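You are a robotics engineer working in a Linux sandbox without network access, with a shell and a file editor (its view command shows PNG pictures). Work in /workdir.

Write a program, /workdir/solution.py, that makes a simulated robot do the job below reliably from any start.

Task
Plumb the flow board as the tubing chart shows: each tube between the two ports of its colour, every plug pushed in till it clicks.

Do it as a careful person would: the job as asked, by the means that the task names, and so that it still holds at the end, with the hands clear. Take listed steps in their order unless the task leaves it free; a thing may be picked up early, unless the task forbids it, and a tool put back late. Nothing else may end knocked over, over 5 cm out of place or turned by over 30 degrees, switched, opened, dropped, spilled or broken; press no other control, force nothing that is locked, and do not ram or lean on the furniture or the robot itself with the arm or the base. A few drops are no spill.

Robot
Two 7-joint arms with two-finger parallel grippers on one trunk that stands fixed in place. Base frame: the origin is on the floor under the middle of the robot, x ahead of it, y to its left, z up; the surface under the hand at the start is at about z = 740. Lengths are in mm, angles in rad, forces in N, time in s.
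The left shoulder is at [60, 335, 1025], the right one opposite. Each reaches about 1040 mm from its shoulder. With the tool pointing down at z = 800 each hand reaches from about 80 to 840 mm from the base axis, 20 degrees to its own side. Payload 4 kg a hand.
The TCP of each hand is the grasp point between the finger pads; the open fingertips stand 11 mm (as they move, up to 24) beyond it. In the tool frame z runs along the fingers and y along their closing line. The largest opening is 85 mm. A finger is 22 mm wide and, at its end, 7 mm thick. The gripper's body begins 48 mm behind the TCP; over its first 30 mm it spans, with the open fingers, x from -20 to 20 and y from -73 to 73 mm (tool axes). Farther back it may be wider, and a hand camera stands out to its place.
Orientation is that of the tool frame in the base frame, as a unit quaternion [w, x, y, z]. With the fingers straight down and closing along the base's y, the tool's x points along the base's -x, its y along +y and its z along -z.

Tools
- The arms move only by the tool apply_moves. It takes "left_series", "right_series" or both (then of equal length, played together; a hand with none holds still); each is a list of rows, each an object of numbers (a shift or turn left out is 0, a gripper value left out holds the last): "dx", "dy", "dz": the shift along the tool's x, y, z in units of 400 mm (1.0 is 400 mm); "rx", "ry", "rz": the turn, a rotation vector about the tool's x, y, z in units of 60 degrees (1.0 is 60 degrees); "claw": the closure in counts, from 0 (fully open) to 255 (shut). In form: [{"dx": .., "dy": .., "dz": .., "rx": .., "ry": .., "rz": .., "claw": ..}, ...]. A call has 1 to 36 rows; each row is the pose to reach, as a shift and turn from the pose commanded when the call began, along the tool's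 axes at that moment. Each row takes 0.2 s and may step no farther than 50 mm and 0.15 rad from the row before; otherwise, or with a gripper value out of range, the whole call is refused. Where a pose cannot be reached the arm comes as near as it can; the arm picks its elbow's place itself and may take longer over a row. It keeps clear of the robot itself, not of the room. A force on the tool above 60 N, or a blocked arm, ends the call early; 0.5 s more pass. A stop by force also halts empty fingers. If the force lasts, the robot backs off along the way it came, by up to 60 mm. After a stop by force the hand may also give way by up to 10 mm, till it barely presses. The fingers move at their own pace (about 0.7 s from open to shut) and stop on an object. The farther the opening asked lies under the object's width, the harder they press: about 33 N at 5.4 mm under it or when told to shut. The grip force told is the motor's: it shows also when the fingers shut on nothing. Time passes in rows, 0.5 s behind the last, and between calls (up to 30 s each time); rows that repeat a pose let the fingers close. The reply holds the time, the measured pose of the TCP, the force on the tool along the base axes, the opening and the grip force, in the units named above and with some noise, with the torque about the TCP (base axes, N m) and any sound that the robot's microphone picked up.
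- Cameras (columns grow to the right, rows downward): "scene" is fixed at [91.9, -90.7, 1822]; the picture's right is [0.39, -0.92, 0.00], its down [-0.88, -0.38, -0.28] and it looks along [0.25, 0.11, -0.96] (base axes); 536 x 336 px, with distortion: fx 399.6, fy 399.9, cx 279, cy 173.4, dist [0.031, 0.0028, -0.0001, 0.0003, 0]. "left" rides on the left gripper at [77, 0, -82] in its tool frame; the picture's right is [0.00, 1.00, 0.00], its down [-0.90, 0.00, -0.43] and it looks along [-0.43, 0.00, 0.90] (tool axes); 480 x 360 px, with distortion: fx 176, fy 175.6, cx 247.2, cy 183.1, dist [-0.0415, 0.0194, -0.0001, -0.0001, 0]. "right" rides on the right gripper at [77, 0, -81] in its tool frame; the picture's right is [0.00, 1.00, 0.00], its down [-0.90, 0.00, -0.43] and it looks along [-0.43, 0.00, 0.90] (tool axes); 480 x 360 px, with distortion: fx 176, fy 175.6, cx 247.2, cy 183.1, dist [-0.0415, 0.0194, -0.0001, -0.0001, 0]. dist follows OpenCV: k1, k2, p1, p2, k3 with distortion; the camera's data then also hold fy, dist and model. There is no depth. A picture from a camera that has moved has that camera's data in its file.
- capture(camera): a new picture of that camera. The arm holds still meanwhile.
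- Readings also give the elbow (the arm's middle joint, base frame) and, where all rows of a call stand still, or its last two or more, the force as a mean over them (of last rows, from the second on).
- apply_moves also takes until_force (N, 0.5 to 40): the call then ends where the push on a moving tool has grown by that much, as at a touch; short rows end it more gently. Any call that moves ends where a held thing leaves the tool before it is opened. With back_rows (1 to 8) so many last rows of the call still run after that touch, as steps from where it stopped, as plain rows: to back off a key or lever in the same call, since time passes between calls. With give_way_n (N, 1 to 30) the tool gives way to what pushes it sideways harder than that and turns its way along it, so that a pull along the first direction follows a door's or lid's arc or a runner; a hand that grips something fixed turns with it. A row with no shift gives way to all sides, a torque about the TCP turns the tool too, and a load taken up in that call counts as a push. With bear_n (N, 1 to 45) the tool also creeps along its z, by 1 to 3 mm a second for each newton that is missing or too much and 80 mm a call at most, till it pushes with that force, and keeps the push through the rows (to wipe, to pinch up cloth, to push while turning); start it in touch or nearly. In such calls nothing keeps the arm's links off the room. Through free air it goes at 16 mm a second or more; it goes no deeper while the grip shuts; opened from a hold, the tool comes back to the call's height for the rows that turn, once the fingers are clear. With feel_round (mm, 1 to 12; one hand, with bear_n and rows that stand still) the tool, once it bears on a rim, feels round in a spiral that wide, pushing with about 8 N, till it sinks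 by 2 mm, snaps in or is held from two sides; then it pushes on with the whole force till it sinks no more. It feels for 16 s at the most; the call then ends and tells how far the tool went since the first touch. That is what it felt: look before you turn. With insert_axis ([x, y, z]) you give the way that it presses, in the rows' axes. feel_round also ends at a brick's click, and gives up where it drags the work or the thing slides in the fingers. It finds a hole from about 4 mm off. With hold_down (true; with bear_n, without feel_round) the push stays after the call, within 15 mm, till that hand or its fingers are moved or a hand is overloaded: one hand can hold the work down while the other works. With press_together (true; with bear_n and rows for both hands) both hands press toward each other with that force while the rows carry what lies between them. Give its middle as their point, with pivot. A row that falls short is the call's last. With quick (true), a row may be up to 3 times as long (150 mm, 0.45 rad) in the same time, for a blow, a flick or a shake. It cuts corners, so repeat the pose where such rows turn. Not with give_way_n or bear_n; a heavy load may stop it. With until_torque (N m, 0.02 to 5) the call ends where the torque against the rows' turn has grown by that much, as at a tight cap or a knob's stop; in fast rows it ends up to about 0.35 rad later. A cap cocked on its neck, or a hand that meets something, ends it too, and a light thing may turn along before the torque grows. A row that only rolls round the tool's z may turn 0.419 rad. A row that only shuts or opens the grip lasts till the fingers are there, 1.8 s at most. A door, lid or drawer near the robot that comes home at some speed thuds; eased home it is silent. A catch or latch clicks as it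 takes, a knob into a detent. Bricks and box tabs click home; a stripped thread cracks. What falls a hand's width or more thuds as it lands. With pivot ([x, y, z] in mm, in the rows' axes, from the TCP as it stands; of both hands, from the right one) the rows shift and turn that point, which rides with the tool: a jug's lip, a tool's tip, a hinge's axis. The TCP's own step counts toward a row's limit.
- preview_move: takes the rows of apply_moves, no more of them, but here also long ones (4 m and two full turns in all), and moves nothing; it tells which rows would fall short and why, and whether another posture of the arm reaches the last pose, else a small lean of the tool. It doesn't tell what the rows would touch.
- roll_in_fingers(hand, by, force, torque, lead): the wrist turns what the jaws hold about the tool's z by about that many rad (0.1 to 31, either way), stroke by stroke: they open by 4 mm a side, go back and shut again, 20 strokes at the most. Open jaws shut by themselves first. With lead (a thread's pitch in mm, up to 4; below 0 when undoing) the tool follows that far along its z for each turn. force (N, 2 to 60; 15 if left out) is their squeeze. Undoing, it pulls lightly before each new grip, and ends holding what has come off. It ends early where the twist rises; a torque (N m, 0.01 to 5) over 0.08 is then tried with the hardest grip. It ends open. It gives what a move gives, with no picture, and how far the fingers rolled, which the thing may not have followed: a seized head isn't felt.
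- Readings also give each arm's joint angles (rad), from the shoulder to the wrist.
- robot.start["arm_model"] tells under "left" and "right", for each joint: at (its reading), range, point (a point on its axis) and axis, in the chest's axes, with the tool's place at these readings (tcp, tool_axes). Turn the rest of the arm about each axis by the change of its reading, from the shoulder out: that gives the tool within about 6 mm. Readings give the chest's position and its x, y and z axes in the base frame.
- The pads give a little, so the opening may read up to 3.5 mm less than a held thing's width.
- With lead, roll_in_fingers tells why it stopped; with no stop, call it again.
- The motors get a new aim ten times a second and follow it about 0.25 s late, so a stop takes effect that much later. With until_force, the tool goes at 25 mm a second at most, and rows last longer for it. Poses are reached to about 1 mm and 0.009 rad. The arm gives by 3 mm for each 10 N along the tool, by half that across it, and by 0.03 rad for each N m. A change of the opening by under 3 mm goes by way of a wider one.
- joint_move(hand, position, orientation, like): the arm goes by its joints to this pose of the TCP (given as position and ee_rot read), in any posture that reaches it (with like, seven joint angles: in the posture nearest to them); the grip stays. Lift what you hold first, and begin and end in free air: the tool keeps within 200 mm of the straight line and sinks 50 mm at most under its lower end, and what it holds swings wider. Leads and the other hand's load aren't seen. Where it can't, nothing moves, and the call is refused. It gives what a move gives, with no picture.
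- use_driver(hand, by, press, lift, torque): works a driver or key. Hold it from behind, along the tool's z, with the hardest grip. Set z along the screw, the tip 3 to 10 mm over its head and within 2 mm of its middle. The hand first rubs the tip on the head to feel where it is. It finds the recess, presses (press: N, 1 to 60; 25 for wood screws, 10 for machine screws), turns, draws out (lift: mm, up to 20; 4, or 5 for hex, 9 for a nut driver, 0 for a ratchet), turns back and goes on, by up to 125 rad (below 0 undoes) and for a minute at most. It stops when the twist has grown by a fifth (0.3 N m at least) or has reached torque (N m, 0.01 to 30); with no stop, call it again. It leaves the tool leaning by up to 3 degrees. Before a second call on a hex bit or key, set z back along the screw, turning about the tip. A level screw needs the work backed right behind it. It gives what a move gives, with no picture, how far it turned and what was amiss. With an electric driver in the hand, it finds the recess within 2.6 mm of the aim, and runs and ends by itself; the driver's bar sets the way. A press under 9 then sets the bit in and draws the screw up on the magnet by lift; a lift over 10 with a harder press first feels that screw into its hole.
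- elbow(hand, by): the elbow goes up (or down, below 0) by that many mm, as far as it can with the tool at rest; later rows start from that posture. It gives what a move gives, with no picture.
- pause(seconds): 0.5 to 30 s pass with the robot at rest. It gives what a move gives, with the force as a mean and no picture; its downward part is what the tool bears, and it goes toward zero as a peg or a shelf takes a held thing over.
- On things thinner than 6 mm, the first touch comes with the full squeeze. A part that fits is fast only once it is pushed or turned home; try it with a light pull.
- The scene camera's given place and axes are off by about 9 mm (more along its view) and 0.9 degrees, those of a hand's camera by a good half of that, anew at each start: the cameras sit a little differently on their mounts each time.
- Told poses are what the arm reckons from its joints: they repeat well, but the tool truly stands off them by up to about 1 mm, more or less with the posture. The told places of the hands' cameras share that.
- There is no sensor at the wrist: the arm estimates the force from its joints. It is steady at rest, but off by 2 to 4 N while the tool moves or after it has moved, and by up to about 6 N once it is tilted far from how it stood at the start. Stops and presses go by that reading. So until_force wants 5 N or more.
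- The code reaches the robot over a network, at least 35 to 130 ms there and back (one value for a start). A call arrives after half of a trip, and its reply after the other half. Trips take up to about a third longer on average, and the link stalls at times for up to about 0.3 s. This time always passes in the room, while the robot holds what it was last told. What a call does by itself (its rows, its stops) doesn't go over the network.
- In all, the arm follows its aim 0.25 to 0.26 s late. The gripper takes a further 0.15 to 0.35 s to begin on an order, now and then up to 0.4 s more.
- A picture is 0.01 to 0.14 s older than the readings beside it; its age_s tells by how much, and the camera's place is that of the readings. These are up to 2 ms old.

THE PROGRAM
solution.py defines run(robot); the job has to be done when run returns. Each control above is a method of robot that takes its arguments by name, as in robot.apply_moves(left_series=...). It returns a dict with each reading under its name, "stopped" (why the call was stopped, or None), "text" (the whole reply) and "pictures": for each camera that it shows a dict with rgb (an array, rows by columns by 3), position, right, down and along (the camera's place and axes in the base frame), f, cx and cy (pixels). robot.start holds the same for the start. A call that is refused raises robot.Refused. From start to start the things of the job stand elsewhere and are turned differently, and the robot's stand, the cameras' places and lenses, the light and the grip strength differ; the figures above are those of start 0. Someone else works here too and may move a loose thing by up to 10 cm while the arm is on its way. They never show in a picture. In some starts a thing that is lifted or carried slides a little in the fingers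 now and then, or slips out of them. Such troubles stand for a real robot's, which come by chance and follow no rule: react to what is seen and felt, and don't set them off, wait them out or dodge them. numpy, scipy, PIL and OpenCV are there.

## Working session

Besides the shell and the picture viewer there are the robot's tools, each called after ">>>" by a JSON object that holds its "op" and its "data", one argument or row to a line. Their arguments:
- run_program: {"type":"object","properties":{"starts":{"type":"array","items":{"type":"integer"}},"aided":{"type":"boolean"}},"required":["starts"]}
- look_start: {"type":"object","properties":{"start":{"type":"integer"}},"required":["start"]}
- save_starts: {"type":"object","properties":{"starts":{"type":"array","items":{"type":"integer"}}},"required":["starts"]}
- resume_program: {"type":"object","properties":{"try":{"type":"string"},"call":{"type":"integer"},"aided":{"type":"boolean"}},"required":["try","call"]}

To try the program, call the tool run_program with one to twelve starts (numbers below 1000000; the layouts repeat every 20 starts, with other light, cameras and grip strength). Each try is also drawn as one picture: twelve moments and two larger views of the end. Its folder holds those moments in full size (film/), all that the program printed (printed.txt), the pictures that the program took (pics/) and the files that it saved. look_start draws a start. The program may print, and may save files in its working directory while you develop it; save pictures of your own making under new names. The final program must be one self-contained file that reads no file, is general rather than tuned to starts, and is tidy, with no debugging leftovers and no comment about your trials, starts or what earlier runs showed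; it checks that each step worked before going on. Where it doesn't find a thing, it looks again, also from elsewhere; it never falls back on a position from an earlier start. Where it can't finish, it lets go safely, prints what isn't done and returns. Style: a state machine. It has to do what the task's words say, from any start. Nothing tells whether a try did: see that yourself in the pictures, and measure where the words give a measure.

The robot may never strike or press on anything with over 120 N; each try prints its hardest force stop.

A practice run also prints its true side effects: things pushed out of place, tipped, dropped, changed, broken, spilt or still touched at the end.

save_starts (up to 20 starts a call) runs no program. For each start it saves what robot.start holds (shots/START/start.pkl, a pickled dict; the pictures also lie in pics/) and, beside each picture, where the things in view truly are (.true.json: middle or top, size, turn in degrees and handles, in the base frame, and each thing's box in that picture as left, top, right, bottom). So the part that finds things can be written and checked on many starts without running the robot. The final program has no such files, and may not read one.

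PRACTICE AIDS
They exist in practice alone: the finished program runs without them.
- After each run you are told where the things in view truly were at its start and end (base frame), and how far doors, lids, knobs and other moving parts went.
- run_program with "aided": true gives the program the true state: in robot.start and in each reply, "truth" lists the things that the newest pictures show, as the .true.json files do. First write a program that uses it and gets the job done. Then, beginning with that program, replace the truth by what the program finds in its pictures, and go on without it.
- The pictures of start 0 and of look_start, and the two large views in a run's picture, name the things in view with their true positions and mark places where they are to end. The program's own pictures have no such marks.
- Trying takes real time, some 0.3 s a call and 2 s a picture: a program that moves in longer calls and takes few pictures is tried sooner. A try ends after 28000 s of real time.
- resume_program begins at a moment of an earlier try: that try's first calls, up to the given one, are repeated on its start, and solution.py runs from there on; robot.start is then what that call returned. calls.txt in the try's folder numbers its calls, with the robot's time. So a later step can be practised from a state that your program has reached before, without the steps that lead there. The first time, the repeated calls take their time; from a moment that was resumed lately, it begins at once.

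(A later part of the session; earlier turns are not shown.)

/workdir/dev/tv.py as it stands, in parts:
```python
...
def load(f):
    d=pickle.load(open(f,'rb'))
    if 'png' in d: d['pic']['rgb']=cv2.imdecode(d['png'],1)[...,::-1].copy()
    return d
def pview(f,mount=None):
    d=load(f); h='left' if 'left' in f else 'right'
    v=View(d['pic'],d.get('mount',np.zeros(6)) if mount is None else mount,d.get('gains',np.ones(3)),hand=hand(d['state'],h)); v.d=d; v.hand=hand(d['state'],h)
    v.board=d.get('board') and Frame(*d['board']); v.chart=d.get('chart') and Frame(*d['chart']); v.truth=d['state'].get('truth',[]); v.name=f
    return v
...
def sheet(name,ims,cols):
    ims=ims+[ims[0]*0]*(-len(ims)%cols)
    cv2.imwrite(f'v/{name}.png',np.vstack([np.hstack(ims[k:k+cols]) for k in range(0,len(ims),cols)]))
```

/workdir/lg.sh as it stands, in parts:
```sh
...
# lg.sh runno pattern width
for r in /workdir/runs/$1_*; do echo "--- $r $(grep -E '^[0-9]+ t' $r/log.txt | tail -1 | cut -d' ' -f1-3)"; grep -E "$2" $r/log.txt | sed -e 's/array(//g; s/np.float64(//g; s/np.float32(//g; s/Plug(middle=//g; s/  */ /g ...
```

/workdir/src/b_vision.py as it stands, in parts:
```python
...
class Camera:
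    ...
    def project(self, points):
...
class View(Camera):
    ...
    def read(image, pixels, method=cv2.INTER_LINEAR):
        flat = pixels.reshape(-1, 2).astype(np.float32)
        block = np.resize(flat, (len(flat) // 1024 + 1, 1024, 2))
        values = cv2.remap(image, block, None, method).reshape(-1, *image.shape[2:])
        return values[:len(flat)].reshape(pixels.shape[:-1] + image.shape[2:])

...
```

```bash
cd /workdir && cat src/d_job.py
```

```text
# ---------------------------------------------------------------- the job

TUBE_ORDER = ("black", "green", "blue", "yellow", "red")
PARK_Z, PARK_ASIDE = 1070.0, 290.0
BENCH_HALF = 590.0
CARRY_STEP, PAIR_STEP = 26.0, 13.0
# Ways to take a lying plug: the camera toward its tip (1) or its tube (-1), the hand's lean,
# the plug's place between the pads, and a bonus. The first way leaves the plug ready.
GRASPS = [(1, -48, (-1.5, 0, 25), 0.3), (-1, 0, (-2, 0, 19), 0.06), (-1, 25, (0.5, 0, 22), 0.04),
          (1, 0, (2, 0, 19), 0.02), (-1, -25, (-3, 0, 21), 0.0)]
AJAR = 30.0
# A hanging plug is taken at this height, with this place between the pads and this slant.
CATCH_Z, CATCH_POINT, CATCH_SLANT = 985.0, (4.0, 0.0, 20.2), 40.0
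PORT_HEADING = 70.0
SETBACKS_PER_TUBE = 12


class State(Enum):
    FIND_BOARD = auto()
    CALIBRATE = auto()
    READ_CHART = auto()
    CHOOSE_TUBE = auto()
    PICK_UP = auto()
    CATCH = auto()
    SWAP = auto()
    PLUG_IN = auto()
    CHECK = auto()
    RECOVER = auto()
    UNPLUG = auto()
    PUT_DOWN = auto()
    FINISH = auto()
    DONE = auto()


def grasp_pose(hand, plug, grasp):
    sense, lean, point, _ = grasp
    heading = hand.side * 40 + wrapped(heading_of(sense * plug.axis) - hand.side * 40)
    return pose(plug.middle, heading, lean, point)


def catch_pose(plug, heading):
    """The pose for taking a plug that points down, with the gripper clear of its tube."""
    tilt = np.degrees(np.arctan2(-plug.axis @ level(heading), -plug.axis[2]))
    return pose(plug.middle, heading, min(CATCH_SLANT + max(tilt, 0), CATCH_SLANT + tilt + 7, 65), CATCH_POINT)


def port_pose(hand, place):
    """The pose at which the held plug stands upright with its tip at a place."""
    return pose(place, hand.side * PORT_HEADING, hand.slant, hand.plug.tip)


class Job:
    """The state machine: each state is the method of its name, which returns the next state."""

    def __init__(self, robot):
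        self.rig = Rig(robot)
        self.hands = self.rig.hands
        self.board = self.chart = self.routes = self.colour = None
        self.seated = set()
        self.setbacks = Counter()
        self.missed = []  # places at which taking a plug has failed
        self.hang_z = CATCH_Z

    def step(self, state):
        try:
            return getattr(self, state.name.lower())()
        except Setback as setback:
            print(f"{state.name.lower()} ({self.colour}): {setback}")
            self.setbacks.update([self.colour, (self.colour, state)])
            return State.DONE

    def next_for_tube(self):
        """The state that brings the tube in work on, from how its two plugs are now."""
        seated = len(self.seated.intersection(self.routes[self.colour]))
        held = sum(hand.plug is not None for hand in self.hands)
        if seated == 2:
            return State.CHOOSE_TUBE
        if seated + sum(hand.ready for hand in self.hands) == 2:
            return State.PLUG_IN
        return State.UNPLUG if seated else (State.PICK_UP, State.CATCH, State.SWAP)[held]

    # -- getting to know the place

    def parking(self, hand, ahead=0.0, aside=PARK_ASIDE):
        return np.array([self.board.origin[0] + ahead, self.board.origin[1] + hand.side * aside, PARK_Z])

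    def park(self, *hands):
        up = {hand: hand.eased(shifted(hand.pose, UP * max(0, 1000 - hand.position[2]))) for hand in hands}
        self.rig.move(up, {hand: pose(self.parking(hand), 0) for hand in hands})
        for hand in hands:
            if abs(hand.joints[2]) > 0.4:
                self.rig.straighten(hand, self.parking(hand))

    def find_board(self):
        rig = self.rig
        pictures = rig.robot.start["pictures"]
        views = [View(pictures["scene"])]
        views += [View(pictures[hand.name], hand=(hand.position, hand.axes, hand.width)) for hand in self.hands]
        guesses = lattice(np.arange(240, 621, 20), np.arange(-300, 301, 20), np.arange(-120, -59, 12))
        self.board, quality = find_pattern(views, False, guesses)
        say("board", self.board.origin, self.board.yaw, quality)
        rig.move({hand: shifted(hand.pose, UP * (PARK_Z - hand.position[2])) for hand in self.hands})
        for hand in self.hands:
            rig.straighten(hand, self.parking(hand))
        return State.CALIBRATE

    def calibrate(self):
        for hand in self.hands:
            sightings, colours = [], []
            for heading, lean, distance, aside in ((0, 0, 200, 0), (-50, 0, 130, 0), (35, 25, 110, 0),
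                                                   (65, 25, 100, -20), (100, 25, 100, 30), (65, 0, 70, 60)):
                target = self.board.to_base([-hand.side * aside, 0, 0])
                target[2] = TABLE_Z + PORT_TOP
                self.rig.move({hand: pose(target, hand.side * heading, lean, (30, 0, distance))}, hold=2)
                view = self.rig.look(hand)
                seen, quality = find_pattern([view], False, [(*self.board.origin[:2], self.board.yaw)])
                rings = find_rings(view, seen)
                say("view", seen.origin, seen.yaw, quality, len(rings))
                if len(rings) >= 3:
                    sightings.append((view.picture, rings))
                    colours.append(plate_colour(view, seen))
            self.park(hand)
            if len(sightings) < 4:
                raise Setback(f"the {hand.name} camera doesn't see the ports")
            hand.board, hand.mount, error = calibrate(sightings, self.board)
            grey = np.median(colours, axis=0)
            hand.gains = hand.gains * grey.mean() / grey
            say("calibrated", hand.board.origin, hand.board.yaw, hand.mount[:3], np.degrees(hand.mount[3:]), error, grey)
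            self.board = hand.board
        return State.READ_CHART

    def read_chart(self):
        x, y, _ = self.board.origin
        guesses = lattice(x + np.arange(110, 360, 20), y + np.arange(-300, 301, 20), np.arange(-126, -53, 12))
        for aside, hand in itertools.product((0, 130), self.hands):
            self.rig.move({hand: pose(np.array([x + 70, y + hand.side * aside, 1050]), 0, -48)}, hold=1)
            view = self.rig.look(hand)
            self.park(hand)
            self.chart, quality = find_pattern([view], True, guesses)
            self.routes = read_chart(view, self.chart)
            say("chart", self.chart.origin, self.chart.yaw, quality, self.routes)
            if self.routes:
                return State.CHOOSE_TUBE
        raise Setback("the chart can't be read")

    def choose_tube(self):
        waiting = [colour for colour in TUBE_ORDER if not self.seated.issuperset(self.routes[colour])]
        if not waiting:
            return State.CHECK
        self.colour = waiting[0]
        return self.next_for_tube()

    # -- taking a tube from where it lies

    def room(self, goal):
        """How many mm, up to 16, the hand keeps from the board and the chart in a pose."""
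        points = goal[:3] + hand_points(AJAR) @ tool_axes(*goal[3:]).T
        by_board, by_chart = self.board.to_local(points), self.chart.to_local(points)
        if np.abs(points[:, 1] - self.board.origin[1]).max() > BENCH_HALF:
            return 0
        heights = (np.maximum(board_height(by_board, gap, self.seated), chart_height(by_chart, 2 * gap + 6))
                   for gap in range(0, 16, 2))
        return 2 * sum(np.all(height <= np.maximum(by_board[:, 2], 0)) for height in heights)

    def choices(self, hand, view, plugs):
        """(merit, plug, grasp) for the ways to take these plugs, the most promising first."""
        found = []
        for plug in plugs:
            merit = plug.score - 0.2 * crowding(view, plug) - 0.3 * sum(plug.distance(p) < 12 for p in self.missed)
            rooms = [(self.room(grasp_pose(hand, plug, grasp)), grasp) for grasp in GRASPS]
            found += [(merit + grasp[3] - 0.6 / room, plug, grasp) for room, grasp in rooms if room]
            say("choices", plug, merit, [int(room) for room, _ in rooms])
        return sorted(found, key=lambda choice: -choice[0])

    def sighted_plugs(self):
        """Places where a plug of the tube in work seems to lie, each with the hand for it."""
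        self.park(*self.hands)
        sighted = []
        for view in [self.rig.look(hand) for hand in self.hands]:
            for plug in find_lying(view, self.colour, self.board, self.chart):
                hand = self.hands[int(plug.middle[1] < self.board.origin[1])]
                if plug.score > 0.25:
                    sighted += [(merit, hand, plug.middle) for merit, _, _ in self.choices(hand, view, [plug])[:1]]
        for _, hand, place in sorted(sighted, key=lambda entry: -entry[0])[:3]:
            yield hand, place

    def look_closely(self, hand, place):
        """Go above the best plug near a place; the plug as two near views show it, and its grasp."""
        rig = self.rig
        rig.move({hand: hand.eased(pose(place + 170 * UP, hand.side * 70))}, widths={hand: 60}, hold=1)
        views = [rig.look(hand)]
        plugs = [plug for plug in find_lying(views[0], self.colour, hand.board, self.chart)
                 if plug.score > 0.35 and plug.distance(place) < 130]
        for _, plug, grasp in self.choices(hand, views[0], plugs):
            goal = grasp_pose(hand, plug, grasp)
            if rig.reaches(hand, shifted(goal, 55 * UP), goal):
                break
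        else:
            return None
        rig.move({hand: shifted(goal, 55 * UP)}, hold=1)
        views.append(rig.look(hand))
        plug = fit_plug(views, self.colour, plug, 3.0, 0.12)
        say("fit", plug, sharpen_plug(views, plug), grasp)
        return (sharpen_plug(views, plug), grasp) if plug.score > 0.35 else None

    def pick_up(self):
        rig = self.rig
        for hand, place in self.sighted_plugs():
            if found := self.look_closely(hand, place):
                break
            self.missed.append(place)
            self.park(hand)
        else:
            raise Setback("no plug of this tube is to be seen")
        plug, grasp = found
        plug.middle[2] = max(plug.middle[2], hand.board.origin[2] + BODY[2])
        self.missed.append(plug.middle)
        goal = grasp_pose(hand, plug, grasp)
        goal[3] = hand.heading + wrapped(goal[3] - hand.heading)
        rig.move({hand: shifted(goal, 35 * UP)}, widths={hand: AJAR}, hold=2)
        rig.move({hand: goal}, touching=True, until_force=10)
        rig.take(hand, plug)
        say("held", hand.plug, hand.ready)
        high = pose(plug.middle + 340 * UP - 50 * plug.axis, np.clip(hand.heading, -130, 130))
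        rig.move({hand: shifted(hand.pose, 60 * UP)}, {hand: hand.eased(high)}, step=CARRY_STEP)
        rig.look(hand)
        return self.next_for_tube()

    # -- getting both plugs ready

    def catch_place(self, holder):
        return np.array([np.clip(self.board.origin[0] + 20, 385, 460), holder.side * 50, CATCH_Z])

    def hanging_pose(self, hand):
        """The pose at which the held tube arches toward the other hand, down to the catch place."""
        if hand.slant > 0:
            heading, lean, aside = hand.side * 95, np.clip(hand.slant - 27, 12, 30), 60
        else:
            heading, lean, aside = -hand.side * 60, -25, -52
        drop = np.interp(abs(hand.slant - lean), (0, 27, 65, 90), (210, 242, 278, 295))
        return pose(self.catch_place(hand) + aside * level(heading) + drop * UP, heading, lean, hand.plug.middle)

    def wait_till_still(self, hand):
        """A view of the hanging tube at rest."""
        view = self.rig.look(hand)
        for seconds in (0.7, 2.2, 0.7, 4.2, 0.7, 6.2, 0.7, 8.2, 0.7):
            self.rig.call("pause", seconds=seconds)
            before, view = view, self.rig.look(hand)
            if not stirred(before, view, self.colour):
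                break
        return view

    def sight_hanging(self, hand, place):
        lookouts = [pose(place + 65 * level(heading) + 15 * UP, heading, 30, CATCH_POINT)
                    for heading in hand.side * np.array([50, 105])]
        self.rig.move({hand: shifted(lookouts[0], hand.side * 80 * LEFT)}, {hand: lookouts[0]},
                      widths={hand: OPEN}, hold=3)
        views = [self.wait_till_still(hand)]
        self.rig.move({hand: lookouts[1]}, hold=1)
        views.append(self.rig.look(hand))
        plug = find_hanging(views, self.colour, place)
        say("hanging", plug, place)
        if not plug or plug.score < 0.3:
            raise Setback("the hanging plug isn't to be seen")
        return sharpen_plug(views, plug), views

    def catch(self):
        rig = self.rig
        holder = next(hand for hand in self.hands if hand.plug)
        hand, high = rig.other(holder), self.hanging_pose(holder)
        aside = np.clip(holder.position[1] - high[1], -220, 220)
        rig.move({holder: holder.eased(shifted(high, aside * LEFT))}, {holder: high}, step=CARRY_STEP)
        place = self.catch_place(holder)
        for heading in hand.side * np.array([80, 45, 105]):
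            plug, views = self.sight_hanging(hand, place)
            goal = catch_pose(plug, heading)
            outside = shifted(goal, 40 * level(heading))
            rig.move({hand: outside}, {hand: goal}, widths={hand: 45}, step=20, hold=1)
            views.append(rig.look(hand))
            now = fit_plug(views[2:], self.colour, plug, (6, 6, 1), 0.02)
            now = sharpen_plug(views[2:], Plug(now.middle, plug.axis), (15, 15, 15, 0.05, 0.05, 0.05))
            say("now", plug, now, now.distance(plug.middle))
            if now.distance(plug.middle) < 6:
                break
            rig.move({hand: outside})
            place = plug.middle
        else:
            raise Setback("the hanging plug doesn't stay between the fingers")
        rig.grip(hand, 26)
        rig.take(hand, sharpen_plug(views, plug) if now.distance(plug.middle) < 2.5 else now)
        say("held", hand.plug, hand.ready)
        self.hang_z = plug.middle[2]
        rig.look(hand)
        return self.next_for_tube()

    def swap(self):
        """The hand with the better hold goes up, and the other lets its plug hang."""
        rig = self.rig
        giver, keeper = sorted(self.hands, key=lambda hand: (hand.ready, -hand.position[2]))
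        low = np.append(self.catch_place(keeper)[:2], self.hang_z + 60) + giver.side * 40 * LEFT
        lean = np.copysign(35, giver.slant)
        rig.move({keeper: self.hanging_pose(keeper), giver: pose(low, giver.heading, lean, giver.plug.middle)},
                 step=PAIR_STEP)
        rig.grip(giver, 50)
        away = shifted(giver.pose, -50 * giver.axes[:, 2])
        rig.move({giver: away}, {giver: shifted(away, giver.side * 90 * LEFT)}, step=CARRY_STEP)
        return self.next_for_tube()

    # -- plugging in

    def port_of(self, hand):
        """The port of the tube in work that lies on this hand's side."""
        return sorted(self.routes[self.colour], key=PORTS.get)[self.hands.index(hand)]

    def plug_in(self):
        rig = self.rig
        hand, *waiting = [hand for hand in self.hands if hand.ready]
        port = port_place(hand.board, self.port_of(hand))
        legs = [{hand: port_pose(hand, port + height * UP),
                 **{other: port_pose(other, port + (height + 50) * UP + other.side * 160 * LEFT)
                    for other in waiting}} for height in ((150, 30) if waiting else (70, 30))]
        rig.move(*legs, step=PAIR_STEP, hold=1)
        rig.look(hand)
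        self.push_home(hand, port)
        self.seated.add(self.port_of(hand))
        rig.grip(hand, 28)
        away = shifted(hand.pose, -110 * hand.axes[:, 2])
        rig.move({hand: away}, {hand: hand.eased(shifted(away, hand.side * 60 * LEFT + 80 * UP))}, step=30)
        return self.next_for_tube()

    def push_home(self, hand, port):
        rig = self.rig
        rig.heard = ""
        for _ in range(2):
            rig.move({hand: port_pose(hand, port + 3 * UP)}, step=12, hold=1)
        say("above", hand.tip - port)
        if not self.press(hand, port):
            rig.look(hand)
            rig.move({hand: port_pose(hand, port + 3 * UP)})
            rig.nudge(hand, 0 * UP, hold=3, bear_n=12, feel_round=5, insert_axis=hand.plug.axis.tolist())
            say("felt", hand.tip - port)
            if not self.press(hand, port):
                raise Setback("the plug didn't click")

    def press(self, hand, port):
        """Push the plug down till it clicks or doesn't yield, and ease off. Did it click?"""
        rig, aim = self.rig, hand.position[2]
        while "snap" not in rig.heard and port[2] - hand.tip[2] < 18:
            if hand.position[2] - aim > (10 if port[2] - hand.tip[2] > 3.5 else 4.5):
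                break
            rig.nudge(hand, -4 * UP, step=2.1)
            aim -= 4
            say("press", hand.tip - port, hand.position[2] - aim, hand.force)
        say("pushed", hand.tip - port, rig.heard)
        rig.nudge(hand, max(hand.position[2] - aim - 1, 0) * UP)
        return "snap" in rig.heard

    def check(self):
        self.park(*self.hands)
        for hand in self.hands:
            for heading in (0, 90):
                self.rig.move({hand: pose(self.board.to_base([-hand.side * 70, 0, PORT_TOP]), hand.side * heading, 25, (30, 0, 190))}, hold=1)
                self.rig.look(hand)
            self.park(hand)
        return State.DONE


def run(robot):
    job = Job(robot)
    state = State.FIND_BOARD
    while state is not State.DONE:
        state = job.step(state)
```

```bash
cd /workdir && ls runs/019_start0 | head -30; ls runs/019_start0/film; ls runs | tail -20; cat dev/tv.py; cat dev/inhand.py; cat dev/catches.py
```

```text
c005_left.pkl
c007_left.pkl
c009_left.pkl
c011_left.pkl
c013_left.pkl
c015_left.pkl
c019_right.pkl
c021_right.pkl
c023_right.pkl
c025_right.pkl
c027_right.pkl
c029_right.pkl
c032_left.pkl
c035_left.pkl
c036_right.pkl
c038_left.pkl
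c041_left.pkl
c046_left.pkl
c049_right.pkl
c051_right.pkl
c053_right.pkl
c055_right.pkl
c057_right.pkl
c060_right.pkl
c063_left.pkl
c074_right.pkl
c085_left.pkl
c086_right.pkl
c088_left.pkl
c091_left.pkl
00_0s.png
01_23s.png
02_49s.png
03_71s.png
04_92s.png
05_113s.png
06_144s.png
07_171s.png
08_203s.png
09_238s.png
10_302s.png
11_345s.png
010_start3
011_start16
012_start3
013_start14
014_start14
015_start14
016_start14
017_start0
017_start12
017_start14
017_start16
017_start3
017_start5
018_start0
019_start0
019_start11
019_start14
019_start16
019_start5
019_start8
import pickle,json,sys,time
exec(open('src/a_model.py').read()+open('src/b_vision.py').read())
np.set_printoptions(precision=2,suppress=True,linewidth=170)
def hand(st,h):
    q=st[h+'_ee_rot']; return np.array(st[h+'_position']),Rotation.from_quat(q[1:]+q[:1]).as_matrix(),st[h+'_width']
def truth(s):
    th={}
    for c in ('scene','left','right'):
        for t in json.load(open(f'shots/{s}/pics/000_{c}.true.json'))['things']: th[(t['name'],tuple(t['centre']))]=t
    return list(th.values())
def load(f):
    d=pickle.load(open(f,'rb'))
    if 'png' in d: d['pic']['rgb']=cv2.imdecode(d['png'],1)[...,::-1].copy()
    return d
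def pview(f,mount=None):
    d=load(f); h='left' if 'left' in f else 'right'
    v=View(d['pic'],d.get('mount',np.zeros(6)) if mount is None else mount,d.get('gains',np.ones(3)),hand=hand(d['state'],h)); v.d=d; v.hand=hand(d['state'],h)
    v.board=d.get('board') and Frame(*d['board']); v.chart=d.get('chart') and Frame(*d['chart']); v.truth=d['state'].get('truth',[]); v.name=f
    return v
def tplugs(v,col): return [np.array(t['centre']) for t in v.truth if t['name']==col+' tube plug']
import glob
def say(*a): pass
def crop(v,plugs,sc=7,r=42,flip=True):
    c=v.project(plugs[0].middle); M=np.array([[sc,0,(r*0.6-c[0])*sc],[0,sc,(r-c[1])*sc]])
    im=cv2.warpAffine(np.clip(v.rgb*170/np.percentile(v.rgb,80),0,255).astype(np.uint8)[...,::-1].copy(),M,(int(1.2*r*sc),2*r*sc),flags=cv2.INTER_CUBIC)
    for p,col in zip(plugs,((0,255,0),(255,0,255),(255,255,0))):
        for q in v.project(outline_points(v,p.middle[None],p.axis[None],edge_marks()[0])[0]): cv2.circle(im,tuple(np.rint(M@[*q,1]).astype(int).tolist()),2,col,-1)
    return im[::-1,::-1] if flip else im
def sheet(name,ims,cols):
    ims=ims+[ims[0]*0]*(-len(ims)%cols)
    cv2.imwrite(f'v/{name}.png',np.vstack([np.hstack(ims[k:k+cols]) for k in range(0,len(ims),cols)]))
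exec(open('dev/tv.py').read())
for run in sorted(glob.glob(f'runs/{sys.argv[1]}_*')):
    for f in sorted(glob.glob(run+'/c*.pkl')):
        d=pickle.load(open(f,'rb'))
        if not d.get('plug'): continue
        col=d['colour']; P,A,w=hand(d['state'],'left' if 'left' in f else 'right'); m,a=d['plug']
        T=[t for t in d['state']['truth'] if t['name']==col+' tube plug']
        if not T: continue
        t=min(T,key=lambda t:np.linalg.norm(t['centre']-P))
        print(f[14:-4],d['step'][:4],col[:3],w,'m',m[::2].round(1),'sl%.0f'%np.degrees(np.arctan2(a[0],a[2])),'err',((t['centre']-P)@A-m).round(1),'tilt',t['tilt'],'%.0f'%np.degrees(np.arccos(abs((A@a)[2]))))
exec(open('dev/tv.py').read())
import re
def catches(no):
  for run in sorted(glob.glob(f'runs/{no}_*')):
    L=open(run+'/log.txt').read().split('\n'); caps=[]
    for i,l in enumerate(L):
        m=re.search(r'capture (c\d+_\w+)',l)
        if m: caps.append(m.group(1))
        if l.startswith('   # now'):
            nums=[np.array(eval(x)) for x in re.findall(r'array\((\[.*?\])\)',l)]
            nxt=[re.search(r'capture (c\d+_\w+)',x) for x in L[i:i+6]]; nxt=[x.group(1) for x in nxt if x]
            yield run,[f'{run}/{c}.pkl' for c in caps[-3:]+nxt[:1]],nums,any('# held' in x for x in L[i:i+4])
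def low(v): 
    T=[t for t in v.truth if t['name']==v.d['colour']+' tube plug']; t=min(T,key=lambda t:t['centre'][2]); return np.array(t['centre']),t['tilt']
if len(sys.argv)>1:
  for run,fs,(m,a,m2,a2),held in catches(sys.argv[1]):
    vs=[pview(f) for f in fs]; t=[low(v) for v in vs]
    print(run[14:],fs[2].split('/')[-1][:6],vs[0].d['colour'][:3],m.round(),a,'err',(m-t[1][0]).round(1),'tilt',t[1][1],'%.0f'%np.degrees(np.arccos(-a[2])),'sw %.0f push %.0f/%.0f'%(np.linalg.norm(t[1][0]-t[0][0]),np.linalg.norm(t[2][0]-t[1][0]),np.linalg.norm(m2-m)),*(['close',t[3][0]-t[2][0],t[3][1]] if held else []))
```

View /workdir/start0/pics/000_scene.png

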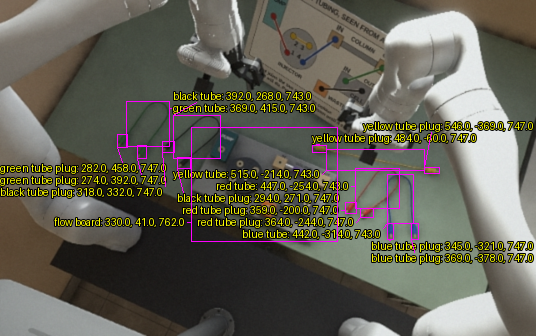

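```bash
cd /workdir && sed -e 's/array(//g; s/np.float64(//g; s/np.float32(//g; s/Plug(middle=//g; s/  */ /g; s/\(\.[0-9][0-9]\)[0-9]*/\1/g; s/ q\[[^]]*\]//g' runs/019_start5/log.txt | sed -n '52,190p' | cut -c1-210
```

```text
== CHOOSE_TUBE None after call 32
== PICK_UP black after call 32
33 t62.8 r79 moves | L [485.1, 298.9, 1069.3] h-0 l0 F[0, -1, 0] w85.3 g0 | R [485.3, -281.8, 1070.2] h0 l-0 F[1, 0, 0] w85.3 g0 
34 t62.8 r80 capture c034_left
35 t62.8 r81 capture c035_right
 # choices [544.61, 240.18, 747.32]), axis=[-0.91, -0.41, 0. ]), score=0.62)) 0.62 [16, 16, 16, 16, 2]
 # choices [517.74, 300.04, 747.32]), axis=[-0.92, -0.39, 0. ]), score=0.57)) 0.57 [16, 16, 16, 16, 16]
 # choices [488.4 , 124.47, 792.32]), axis=[0.98, 0.22, 0. ]), score=0.44)) 0.30 [16, 16, 16, 16, 16]
 # choices [458.02, 112.42, 792.32]), axis=[-0.84, -0.54, 0. ]), score=0.38)) 0.38 [16, 16, 16, 16, 16]
 # choices [339.57, 265.11, 747.32]), axis=[-0.12, 0.99, 0. ]), score=0.35)) 0.17 [16, 16, 16, 16, 16]
 # choices [339.67, 421.13, 747.32]), axis=[-0.19, 0.98, 0. ]), score=0.28)) 0.16 [16, 16, 16, 16, 0]
 # choices [337.74, 239.52, 747.32]), axis=[0.95, 0.32, 0. ]), score=0.27)) 0.08 [16, 16, 16, 16, 16]
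 # choices [335.61, 208.16, 747.32]), axis=[1. , 0.05, 0. ]), score=0.27)) 0.07 [16, 16, 16, 16, 16]
 # choices [548.77, 235.06, 747.32]), axis=[0.8, 0.6, 0. ]), score=0.42)) 0.22 [0, 16, 0, 16, 16]
 # choices [547.76, 175.41, 792.32]), axis=[-1. , -0.05, 0. ]), score=0.40)) 0.20 [2, 16, 16, 16, 16]
 # choices [340.75, 62.3 , 747.32]), axis=[-0.01, 1. , 0. ]), score=0.34)) 0.14 [16, 16, 16, 16, 16]
 # choices [492.94, 106.4 , 792.32]), axis=[-0.95, 0.32, 0. ]), score=0.33)) 0.20 [16, 16, 16, 16, 16]
 # choices [481.03, 137.95, 764.32]), axis=[-0.93, 0.37, 0. ]), score=0.31)) 0.18 [0, 0, 0, 0, 0]
 # choices [426.4 , 37.05, 764.32]), axis=[-0.86, 0.5 , 0. ]), score=0.30)) 0.20 [0, 0, 0, 0, 0]
 # choices [530.64, -17.25, 764.32]), axis=[-0.28, 0.96, 0. ]), score=0.26)) 0.24 [0, 0, 0, 0, 0]
36 t67.1 r85 moves | L [544.9, 240.1, 917.5] h70 l-0 F[0, 2, 0] w60.5 g0 
37 t67.1 r87 capture c037_left
 # choices [517.35, 298.69, 747.65]), axis=[-0.91, -0.41, 0. ]), score=0.59)) 0.59 [16, 16, 16, 16, 16]
 # choices [545.1 , 239.97, 747.65]), axis=[-0.91, -0.42, 0. ]), score=0.54)) 0.54 [16, 16, 16, 16, 2]
38 t67.1 r88 preview_move | L [544.9, 240.1, 917.5] h70 l-0 F[0, 2, 0] w60.5 g0 ['left hand would fall short: row 4, 5, 6, 7, 8 (row 4: joint 6, 7 at its end (1 is at the shoulder); short by 6.0 mm and 0.14 rad
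39 t67.1 r88 preview_move | L [544.9, 240.1, 917.5] h70 l-0 F[0, 2, 0] w60.5 g0 ['left hand would fall short: row 4, 5, 6, 7, 8 (row 4: joint 6, 7 at its end (1 is at the shoulder); short by 15.0 mm and 0.40 ra
40 t67.1 r89 preview_move | L [544.9, 240.1, 917.5] h70 l-0 F[0, 2, 0] w60.5 g0 ['every row is in reach']
41 t70.0 r91 moves | L [518.9, 299.2, 821.0] h24 l0 F[2, -2, 0] w60.5 g0 
42 t70.0 r92 capture c042_left
 # fit [517.02, 298.89, 746.31]), axis=[-0.88, -0.41, 0.24]), score=0.64)) [516.52, 298.01, 746.68]), axis=[-0.87, -0.41, 0.26]), score=0.89)) (-1, 0, (-2, 0, 19), 0.06)
43 t71.5 r93 moves | L [518.3, 298.8, 802.3] h25 l-0 F[1, -2, 0] w30.4 g0 
44 t73.5 r95 moves | L [517.8, 299.7, 766.6] h25 l-0 F[1, 0, 2] w30.4 g0 {'until_force': 10} 
45 t74.9 r97 moves | L [517.8, 299.7, 766.7] h25 l-0 F[0, 0, 2] w13.7 g22 
 # held [-1.94, 0. , 19.04]), axis=[-0.96, -0. , -0.27]), score=0.0) False
46 t78.9 r106 moves | L [560.7, 319.1, 1073.9] h25 l0 F[0, -1, -1] w13.7 g22 
47 t78.9 r107 capture c047_left
== CATCH black after call 47
48 t84.2 r120 moves | L [431.8, 128.3, 1291.6] h-60 l-25 F[2, 1, -2] w13.7 g23 
49 t85.4 r123 moves | L [430.6, 100.2, 1291.1] h-60 l-25 F[1, 0, 0] w13.7 g23 
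50 t88.6 r131 moves | R [506.3, -4.4, 1018.6] h-50 l30 F[0, -2, 2] w85.3 g0 
51 t88.6 r132 capture c051_right
52 t90.0 r134 pause {'seconds': 0.7} 
53 t90.0 r136 capture c053_right
 # stirred 0
54 t92.6 r139 moves | R [441.7, -19.5, 1019.9] h-105 l30 F[-1, 0, -1] w85.3 g0 
55 t92.6 r140 capture c055_right
 # hanging [459.13, 49.3 , 982.46]), axis=[-0. , 0.2 , -0.98]), score=0.50)) [460. 50. 985.]
56 t95.1 r144 moves | R [460.9, 37.3, 1000.2] h-80 l43 F[-2, -2, 0] w45.1 g0 
57 t95.1 r145 capture c057_right
 # now [458.93, 48.09, 983.3 ]), axis=[-0.05, 0.04, -1. ]), score=0.85)) [458.82, 48.86, 983.47]), axis=[-0.06, 0.05, -1. ]), score=0.93)) 0.80
58 t96.5 r146 moves | R [460.9, 37.2, 1000.3] h-80 l43 F[-2, -2, 0] w26.0 g0 
59 t97.7 r148 moves | R [460.9, 37.2, 1000.3] h-80 l43 F[-2, -2, 0] w14.1 g23 
 # held [ 3.33, 0. , 19.76]), axis=[0.64, 0. , 0.77]), score=0.0) True
60 t97.7 r149 capture c060_right
== SWAP black after call 60
61 t102.8 r163 moves | L [452.4, 11.3, 1089.9] h-60 l-34 F[0, -2, 0] w13.7 g23 | R [455.1, -90.4, 1214.9] h-93 l16 F[-2, 0, 0] w14.1 g23 
62 t104.5 r167 moves | L [454.9, -1.9, 1060.1] h-60 l-35 F[-1, -1, -1] w13.7 g23 | R [455.4, -111.4, 1247.3] h-95 l13 F[-1, -1, 0] w14.1 g23 
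63 t105.7 r169 moves | L [455.7, -2.1, 1060.4] h-60 l-35 F[-1, -1, -2] w49.6 g0 
64 t107.5 r173 moves | L [441.5, 113.1, 1101.8] h-60 l-36 F[0, -1, -1] w49.6 g0 
== CATCH black after call 64
65 t110.1 r179 moves | R [454.9, -110.2, 1247.2] h-95 l12 F[0, 0, -1] w14.1 g23 
66 t115.3 r188 moves | L [505.4, 5.2, 1018.6] h50 l30 F[0, -1, -1] w85.3 g0 
67 t116.1 r190 moves | L [506.3, 4.8, 1020.0] h50 l30 F[0, 0, -1] w85.3 g0 
68 t116.1 r191 capture c068_left
69 t117.5 r192 pause {'seconds': 0.7} 
70 t117.5 r193 capture c070_left
 # stirred 0
71 t120.0 r196 moves | L [441.8, 19.6, 1019.8] h105 l30 F[0, -1, -1] w85.3 g0 
72 t120.0 r196 capture c072_left
 # hanging [482.45, -81.2 , 968.8 ]), axis=[-0.35, 0.24, -0.9 ]), score=0.64)) [460. -50. 985.]
73 t122.5 r200 moves | L [484.1, -72.0, 986.0] h80 l39 F[-1, 1, -2] w45.1 g0 
74 t122.5 r202 capture c074_left
 # now [482.49, -81.66, 968.57]), axis=[-0.37, 0.19, -0.91]), score=0.94)) [482.26, -81.29, 968.71]), axis=[-0.39, 0.19, -0.9 ]), score=0.89)) 0.45
75 t124.1 r204 moves | L [484.1, -71.8, 986.2] h80 l39 F[-1, 1, -2] w26.5 g0 
76 t125.4 r207 moves | L [484.1, -71.8, 986.2] h80 l39 F[-1, 1, -2] w13.7 g23 
 # held [ 3.64, -0. , 19.75]), axis=[ 0.75, -0. , 0.66]), score=0.0) True
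77 t125.4 r208 capture c077_left
== PLUG_IN black after call 77
78 t130.5 r219 moves | L [424.3, -21.7, 957.3] h70 l48 F[-2, 0, 0] w13.7 g22 | R [422.9, -201.1, 1011.0] h-70 l39 F[-1, 0, 0] w14.1 g22 
79 t133.5 r228 moves | L [423.7, -22.1, 851.2] h70 l48 F[0, 0, -1] w13.7 g23 | R [423.5, -202.4, 902.9] h-70 l39 F[-1, 0, 1] w14.1 g23 
80 t133.5 r229 capture c080_left
81 t135.9 r235 moves | L [424.2, -21.8, 824.6] h70 l49 F[-2, -2, -2] w13.7 g23 
82 t137.7 r238 moves | L [424.3, -21.3, 824.3] h70 l48 F[-2, -2, -1] w13.7 g22 
 # above [0.29 0.26 2.81]
83 t138.7 r240 moves | L [424.3, -21.0, 822.3] h70 l48 F[-3, 0, 2] w13.7 g22 
 # press [0.29 0.54 0.81] 2.0 [-2.6 -0.4 2.5]
84 t139.7 r241 moves | L [424.2, -21.1, 822.1] h70 l49 F[-3, 2, 11] w13.7 g23 
 # press [0.38 0.18 0.67] 5.80 [-3.3 2.5 10.7]
 # pushed [0.38 0.18 0.67] 
85 t140.5 r242 moves | L [424.6, -21.3, 822.3] h70 l49 F[-2, 1, 1] w13.7 g23 
86 t140.5 r243 capture c086_left
87 t142.2 r247 moves | L [423.4, -21.5, 823.3] h70 l48 F[-2, 0, -2] w13.7 g22 
88 t148.5 r261 moves | L [426.3, -17.9, 816.1] h69 l50 F[0, -1, -2] w13.7 g23 {'bear_n': 12, 'feel_round': 5} ['the left tool went since the first touch: [2.6, 3.3, -6.2]', 'stopped in row 4 (left hand): it san
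 # felt [ 1.24 2.89 -5. ]
89 t149.5 r263 moves | L [425.9, -17.7, 816.1] h69 l50 F[-1, 2, 6] w13.7 g23 
 # press [ 1.3 2.81 -4.97] 4.0 [-1.4 2. 6.3]
90 t150.5 r265 moves | L [425.9, -17.8, 813.8] h69 l50 F[-2, 2, 9] w13.7 g22 ['heard: snap']
 # press [ 1.26 2.68 -7.25] 5.69 [-1.9 2.5 9.1]
 # pushed [ 1.26 2.68 -7.25] snap
91 t151.3 r266 moves | L [425.8, -17.9, 813.7] h69 l50 F[-1, 1, 1] w13.7 g22 
92 t152.5 r268 moves | L [426.6, -17.6, 812.6] h69 l50 F[0, 0, -2] w27.9 g0 
93 t154.8 r272 moves | L [455.8, 121.5, 963.4] h69 l50 F[-1, -1, -3] w27.5 g0 
== PLUG_IN black after call 93
94 t158.6 r281 moves | R [479.2, -131.5, 852.1] h-70 l39 F[-1, 0, 0] w14.1 g23 
95 t158.6 r282 capture c095_right
96 t160.9 r286 moves | R [479.5, -131.3, 825.8] h-70 l40 F[-2, 0, 0] w14.1 g23 
97 t162.7 r290 moves | R [479.5, -131.3, 826.3] h-70 l39 F[-2, 0, 0] w14.1 g23 
 # above [0.17 0.12 3.57]
98 t163.7 r292 moves | R [479.5, -131.4, 822.8] h-70 l39 F[-2, 0, 0] w14.1 g23 
 # press [ 0.13 -0.04 0.06] 0.5 [-1.5 -0.1 -0.2]
99 t164.7 r295 moves | R [480.1, -131.3, 819.3] h-70 l39 F[1, 1, 4] w14.1 g23 
 # press [ 0.92 0.2 -3.42] 1.0 [0.9 0.8 3.5]
100 t165.7 r297 moves | R [480.1, -131.6, 817.5] h-70 l40 F[0, 0, 8] w14.1 g23 
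 # press [ 0.68 -0.02 -5.18] 3.20 [0.3 0.2 8.4]
101 t166.7 r300 moves | R [480.2, -131.3, 813.3] h-70 l39 F[0, 0, 9] w14.1 g22 ['heard: snap']
 # press [ 0.65 0.09 -9.42] 3.0 [0. 0.3 8.6]
 # pushed [ 0.65 0.09 -9.42] snap
102 t167.5 r301 moves | R [480.2, -131.3, 813.3] h-70 l39 F[1, 1, 5] w14.1 g23 
103 t169.4 r304 moves | R [480.1, -131.3, 813.2] h-70 l39 F[-1, 0, 1] w27.5 g0 
104 t171.6 r306 moves | R [503.9, -257.0, 976.9] h-70 l39 F[-1, -2, 1] w27.5 g0 
== CHOOSE_TUBE black after call 104
== PICK_UP green after call 104
105 t174.8 r308 moves | L [484.1, 298.6, 1071.1] h0 l-0 F[0, -2, 1] w27.5 g0 | R [486.0, -282.0, 1070.0] h-0 l0 F[2, 0, -1] w27.5 g0 
106 t174.8 r309 capture c106_left
107 t174.8 r310 capture c107_right
 # choices [496.56, 373.4 , 747.32]), axis=[-0.9 , -0.44, 0. ]), score=0.75)) 0.74 [16, 16, 16, 16, 16]
 # choices [465.72, 431.4 , 747.32]), axis=[-0.88, -0.48, 0. ]), score=0.68)) 0.67 [0, 16, 16, 16, 16]
108 t178.1 r312 moves | L [496.8, 373.9, 917.1] h70 l-0 F[1, 0, 0] w59.6 g0 
109 t178.1 r313 capture c109_left
 # choices [465.99, 431.52, 747.65]), axis=[-0.89, -0.45, 0. ]), score=0.96)) 0.96 [0, 16, 16, 16, 16]
 # choices [496.71, 373.8 , 747.65]), axis=[-0.9 , -0.44, 0. ]), score=0.92)) 0.92 [16, 16, 16, 16, 16]
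110 t178.1 r313 preview_move | L [496.8, 373.9, 917.1] h70 l-0 F[1, 0, 0] w59.6 g0 ['every row is in reach']
111 t183.4 r317 moves | L [513.9, 381.7, 820.6] h206 l-48 F[-1, -2, 0] w59.6 g0 
112 t183.4 r318 capture c112_left
 # fit [496.76, 373.62, 746.95]), axis=[-0.89, -0.44, 0.12]), score=0.95)) [496.85, 373.05, 747.66]), axis=[-0.89, -0.46, 0.07]), score=0.73)) (1, -48, (-1.5, 0, 25), 0.3)
113 t184.8 r320 moves | L [512.0, 380.7, 800.0] h208 l-48 F[-1, 1, 0] w29.6 g0 
114 t186.8 r322 moves | L [512.2, 381.5, 765.6] h207 l-48 F[1, 0, 0] w29.6 g0 {'until_force': 10} 
115 t188.2 r324 moves | L [512.1, 381.4, 765.7] h207 l-48 F[0, 0, 0] w13.7 g22 
 # held [-1.89, -0. , 24.98]), axis=[ 0.71, -0. , 0.7 ]), score=0.0) True
```

```bash
cd /workdir && ls runs/019_start5 | grep -v pkl; grep -h "board\b\|# chart\|# calibrated" runs/019_*/log.txt | cut -c1-110 | head -24; grep -h "# view" runs/019_*/log.txt | awk '{print $(NF-1)}' | sort -n | sed -n '1p;5p;20p;40p'; grep -h -o " w[0-9]\.[0-9] g[0-9]*" runs/0*/log.txt | sort | uniq -c; grep -h -o " w-[0-9]\.[0-9] g[0-9]*" runs/0*/log.txt | sort | uniq -c
cat > /tmp/last.py <<'E'
exec(open('dev/tv.py').read())
ims=[]
for r in sys.argv[1:]:
    fs=[f for f in sorted(glob.glob(f'runs/{r}/c*.pkl')) if pickle.load(open(f,'rb')).get('step')=='PICK_UP' and pickle.load(open(f,'rb')).get('colour')=='blue'][:2]
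    for f in fs:
        v=pview(f); c=v.project(v.board.origin); 
        M=np.array([[2,0,240-2*c[0]],[0,2,150-2*c[1]]]); ims.append(cv2.warpAffine(v.d['pic']['rgb'][...,::-1],M,(480,300),flags=cv2.INTER_CUBIC))
sheet('a',ims,2)
E
python /tmp/last.py 019_start0 019_start5 019_start8 019_start11
```

```text
calls.txt
film
film.png
log.txt
pics
printed.txt
solution.py
   # board [334.02  47.79 729.64] -91.32756461075374 0.6593644776380101
   # calibrated [329.54  40.67 741.14] -90.22185110423199 [-2.58  1.44  8.7 ] [-0.11  0.14  0.16] 0.0240706473
   # calibrated [331.47  40.61 740.61] -90.2338288593795 [-3.14 -1.63 -7.89] [ 0.24  0.32 -0.39] 0.01957828947
   # chart [583.    47.1  740.58] -101.66722708598567 0.7932560507666867 {'red': ['pump', 'injector 1'], 'yell
   # board [364.73  -9.11 739.58] -88.14775583407264 0.7143105742689585
   # calibrated [363.91  -3.94 739.87] -88.56101937712326 [ 4.08 -3.31 -3.09] [-0.08  0.47 -0.06] 0.0232427384
   # calibrated [364.29  -4.05 740.47] -88.41499925347397 [-1.62  4.47 -3.25] [0.17 0.49 0.39] 0.0284429768865
   # chart [593.05  13.86 740.1 ] -93.53920956202614 0.7805185876911078 {'red': ['pump', 'injector 1'], 'yello
   # board [362.49 -63.58 733.58] -91.34809929094106 0.5641839596924431
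   # calibrated [361.15 -62.63 740.92] -91.46130349871609 [ 1.32  0.08 -1.09] [ 0.26 -0.32 -0.17] 0.0221302740
   # calibrated [360.59 -61.59 740.31] -91.29935118835633 [-4.66  1.15 -1.75] [-0.01 -0.13 -0.14] 0.0294278307
   # chart [548.95 -63.56 740.86] -91.97049701266795 0.7885653976740542 {'red': ['pump', 'injector 1'], 'yello
   # board [ 461.17 -114.91  732.86] -92.86823975421703 0.5740832285341447
   # calibrated [ 456.07 -109.91  740.42] -92.55136169274479 [-2.51 -9.83 -3.17] [-0.21  0.35 -0.25] 0.0252774
   # calibrated [ 455.29 -109.16  740.33] -92.43714037220775 [ 1.26  3.54 -9.75] [ 0.35  0.23 -0.14] 0.0260304
   # chart [630.42 -89.78 740.5 ] -93.8722123747145 0.7609819735735511 {'red': ['pump', 'injector 1'], 'yellow
   # board [483.95   4.36 737.73] -87.12977806362528 0.6665552288264845
   # calibrated [485.77  10.07 740.65] -87.30431952567159 [-2.16  2.    2.76] [-0.45  0.37  0.44] 0.0253815054
   # calibrated [485.16   8.42 740.32] -87.39707263523749 [-3.86 -2.28 -5.74] [-0.05  0.22  0.46] 0.0210422217
   # chart [723.26 -54.   740.92] -86.38479273323618 0.7515690833826055 {'red': ['pump', 'injector 1'], 'yello
   # board [332.42   5.83 759.63] -91.97952810036074 0.4920598227495421
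   # calibrated [332.57   5.75 740.06] -91.16123281867485 [-0.66  0.76 -3.41] [-0.31  0.37  0.01] 0.0218227307
   # calibrated [332.57   6.28 740.4 ] -90.88672773764075 [ 5.46  1.58 -2.34] [-0.14  0.12  0.39] 0.0310657098
   # chart [554.   -44.24 741.07] -80.40591157757466 0.7928303323485917 {'red': ['pump', 'injector 1'], 'yello
0.607413664032994
0.6358195232905646
0.707933691310757
0.7532252313405781
      1  w0.0 g0
      2  w0.0 g24
      1  w0.0 g25
      1  w1.9 g38
      1  w2.1 g37
```

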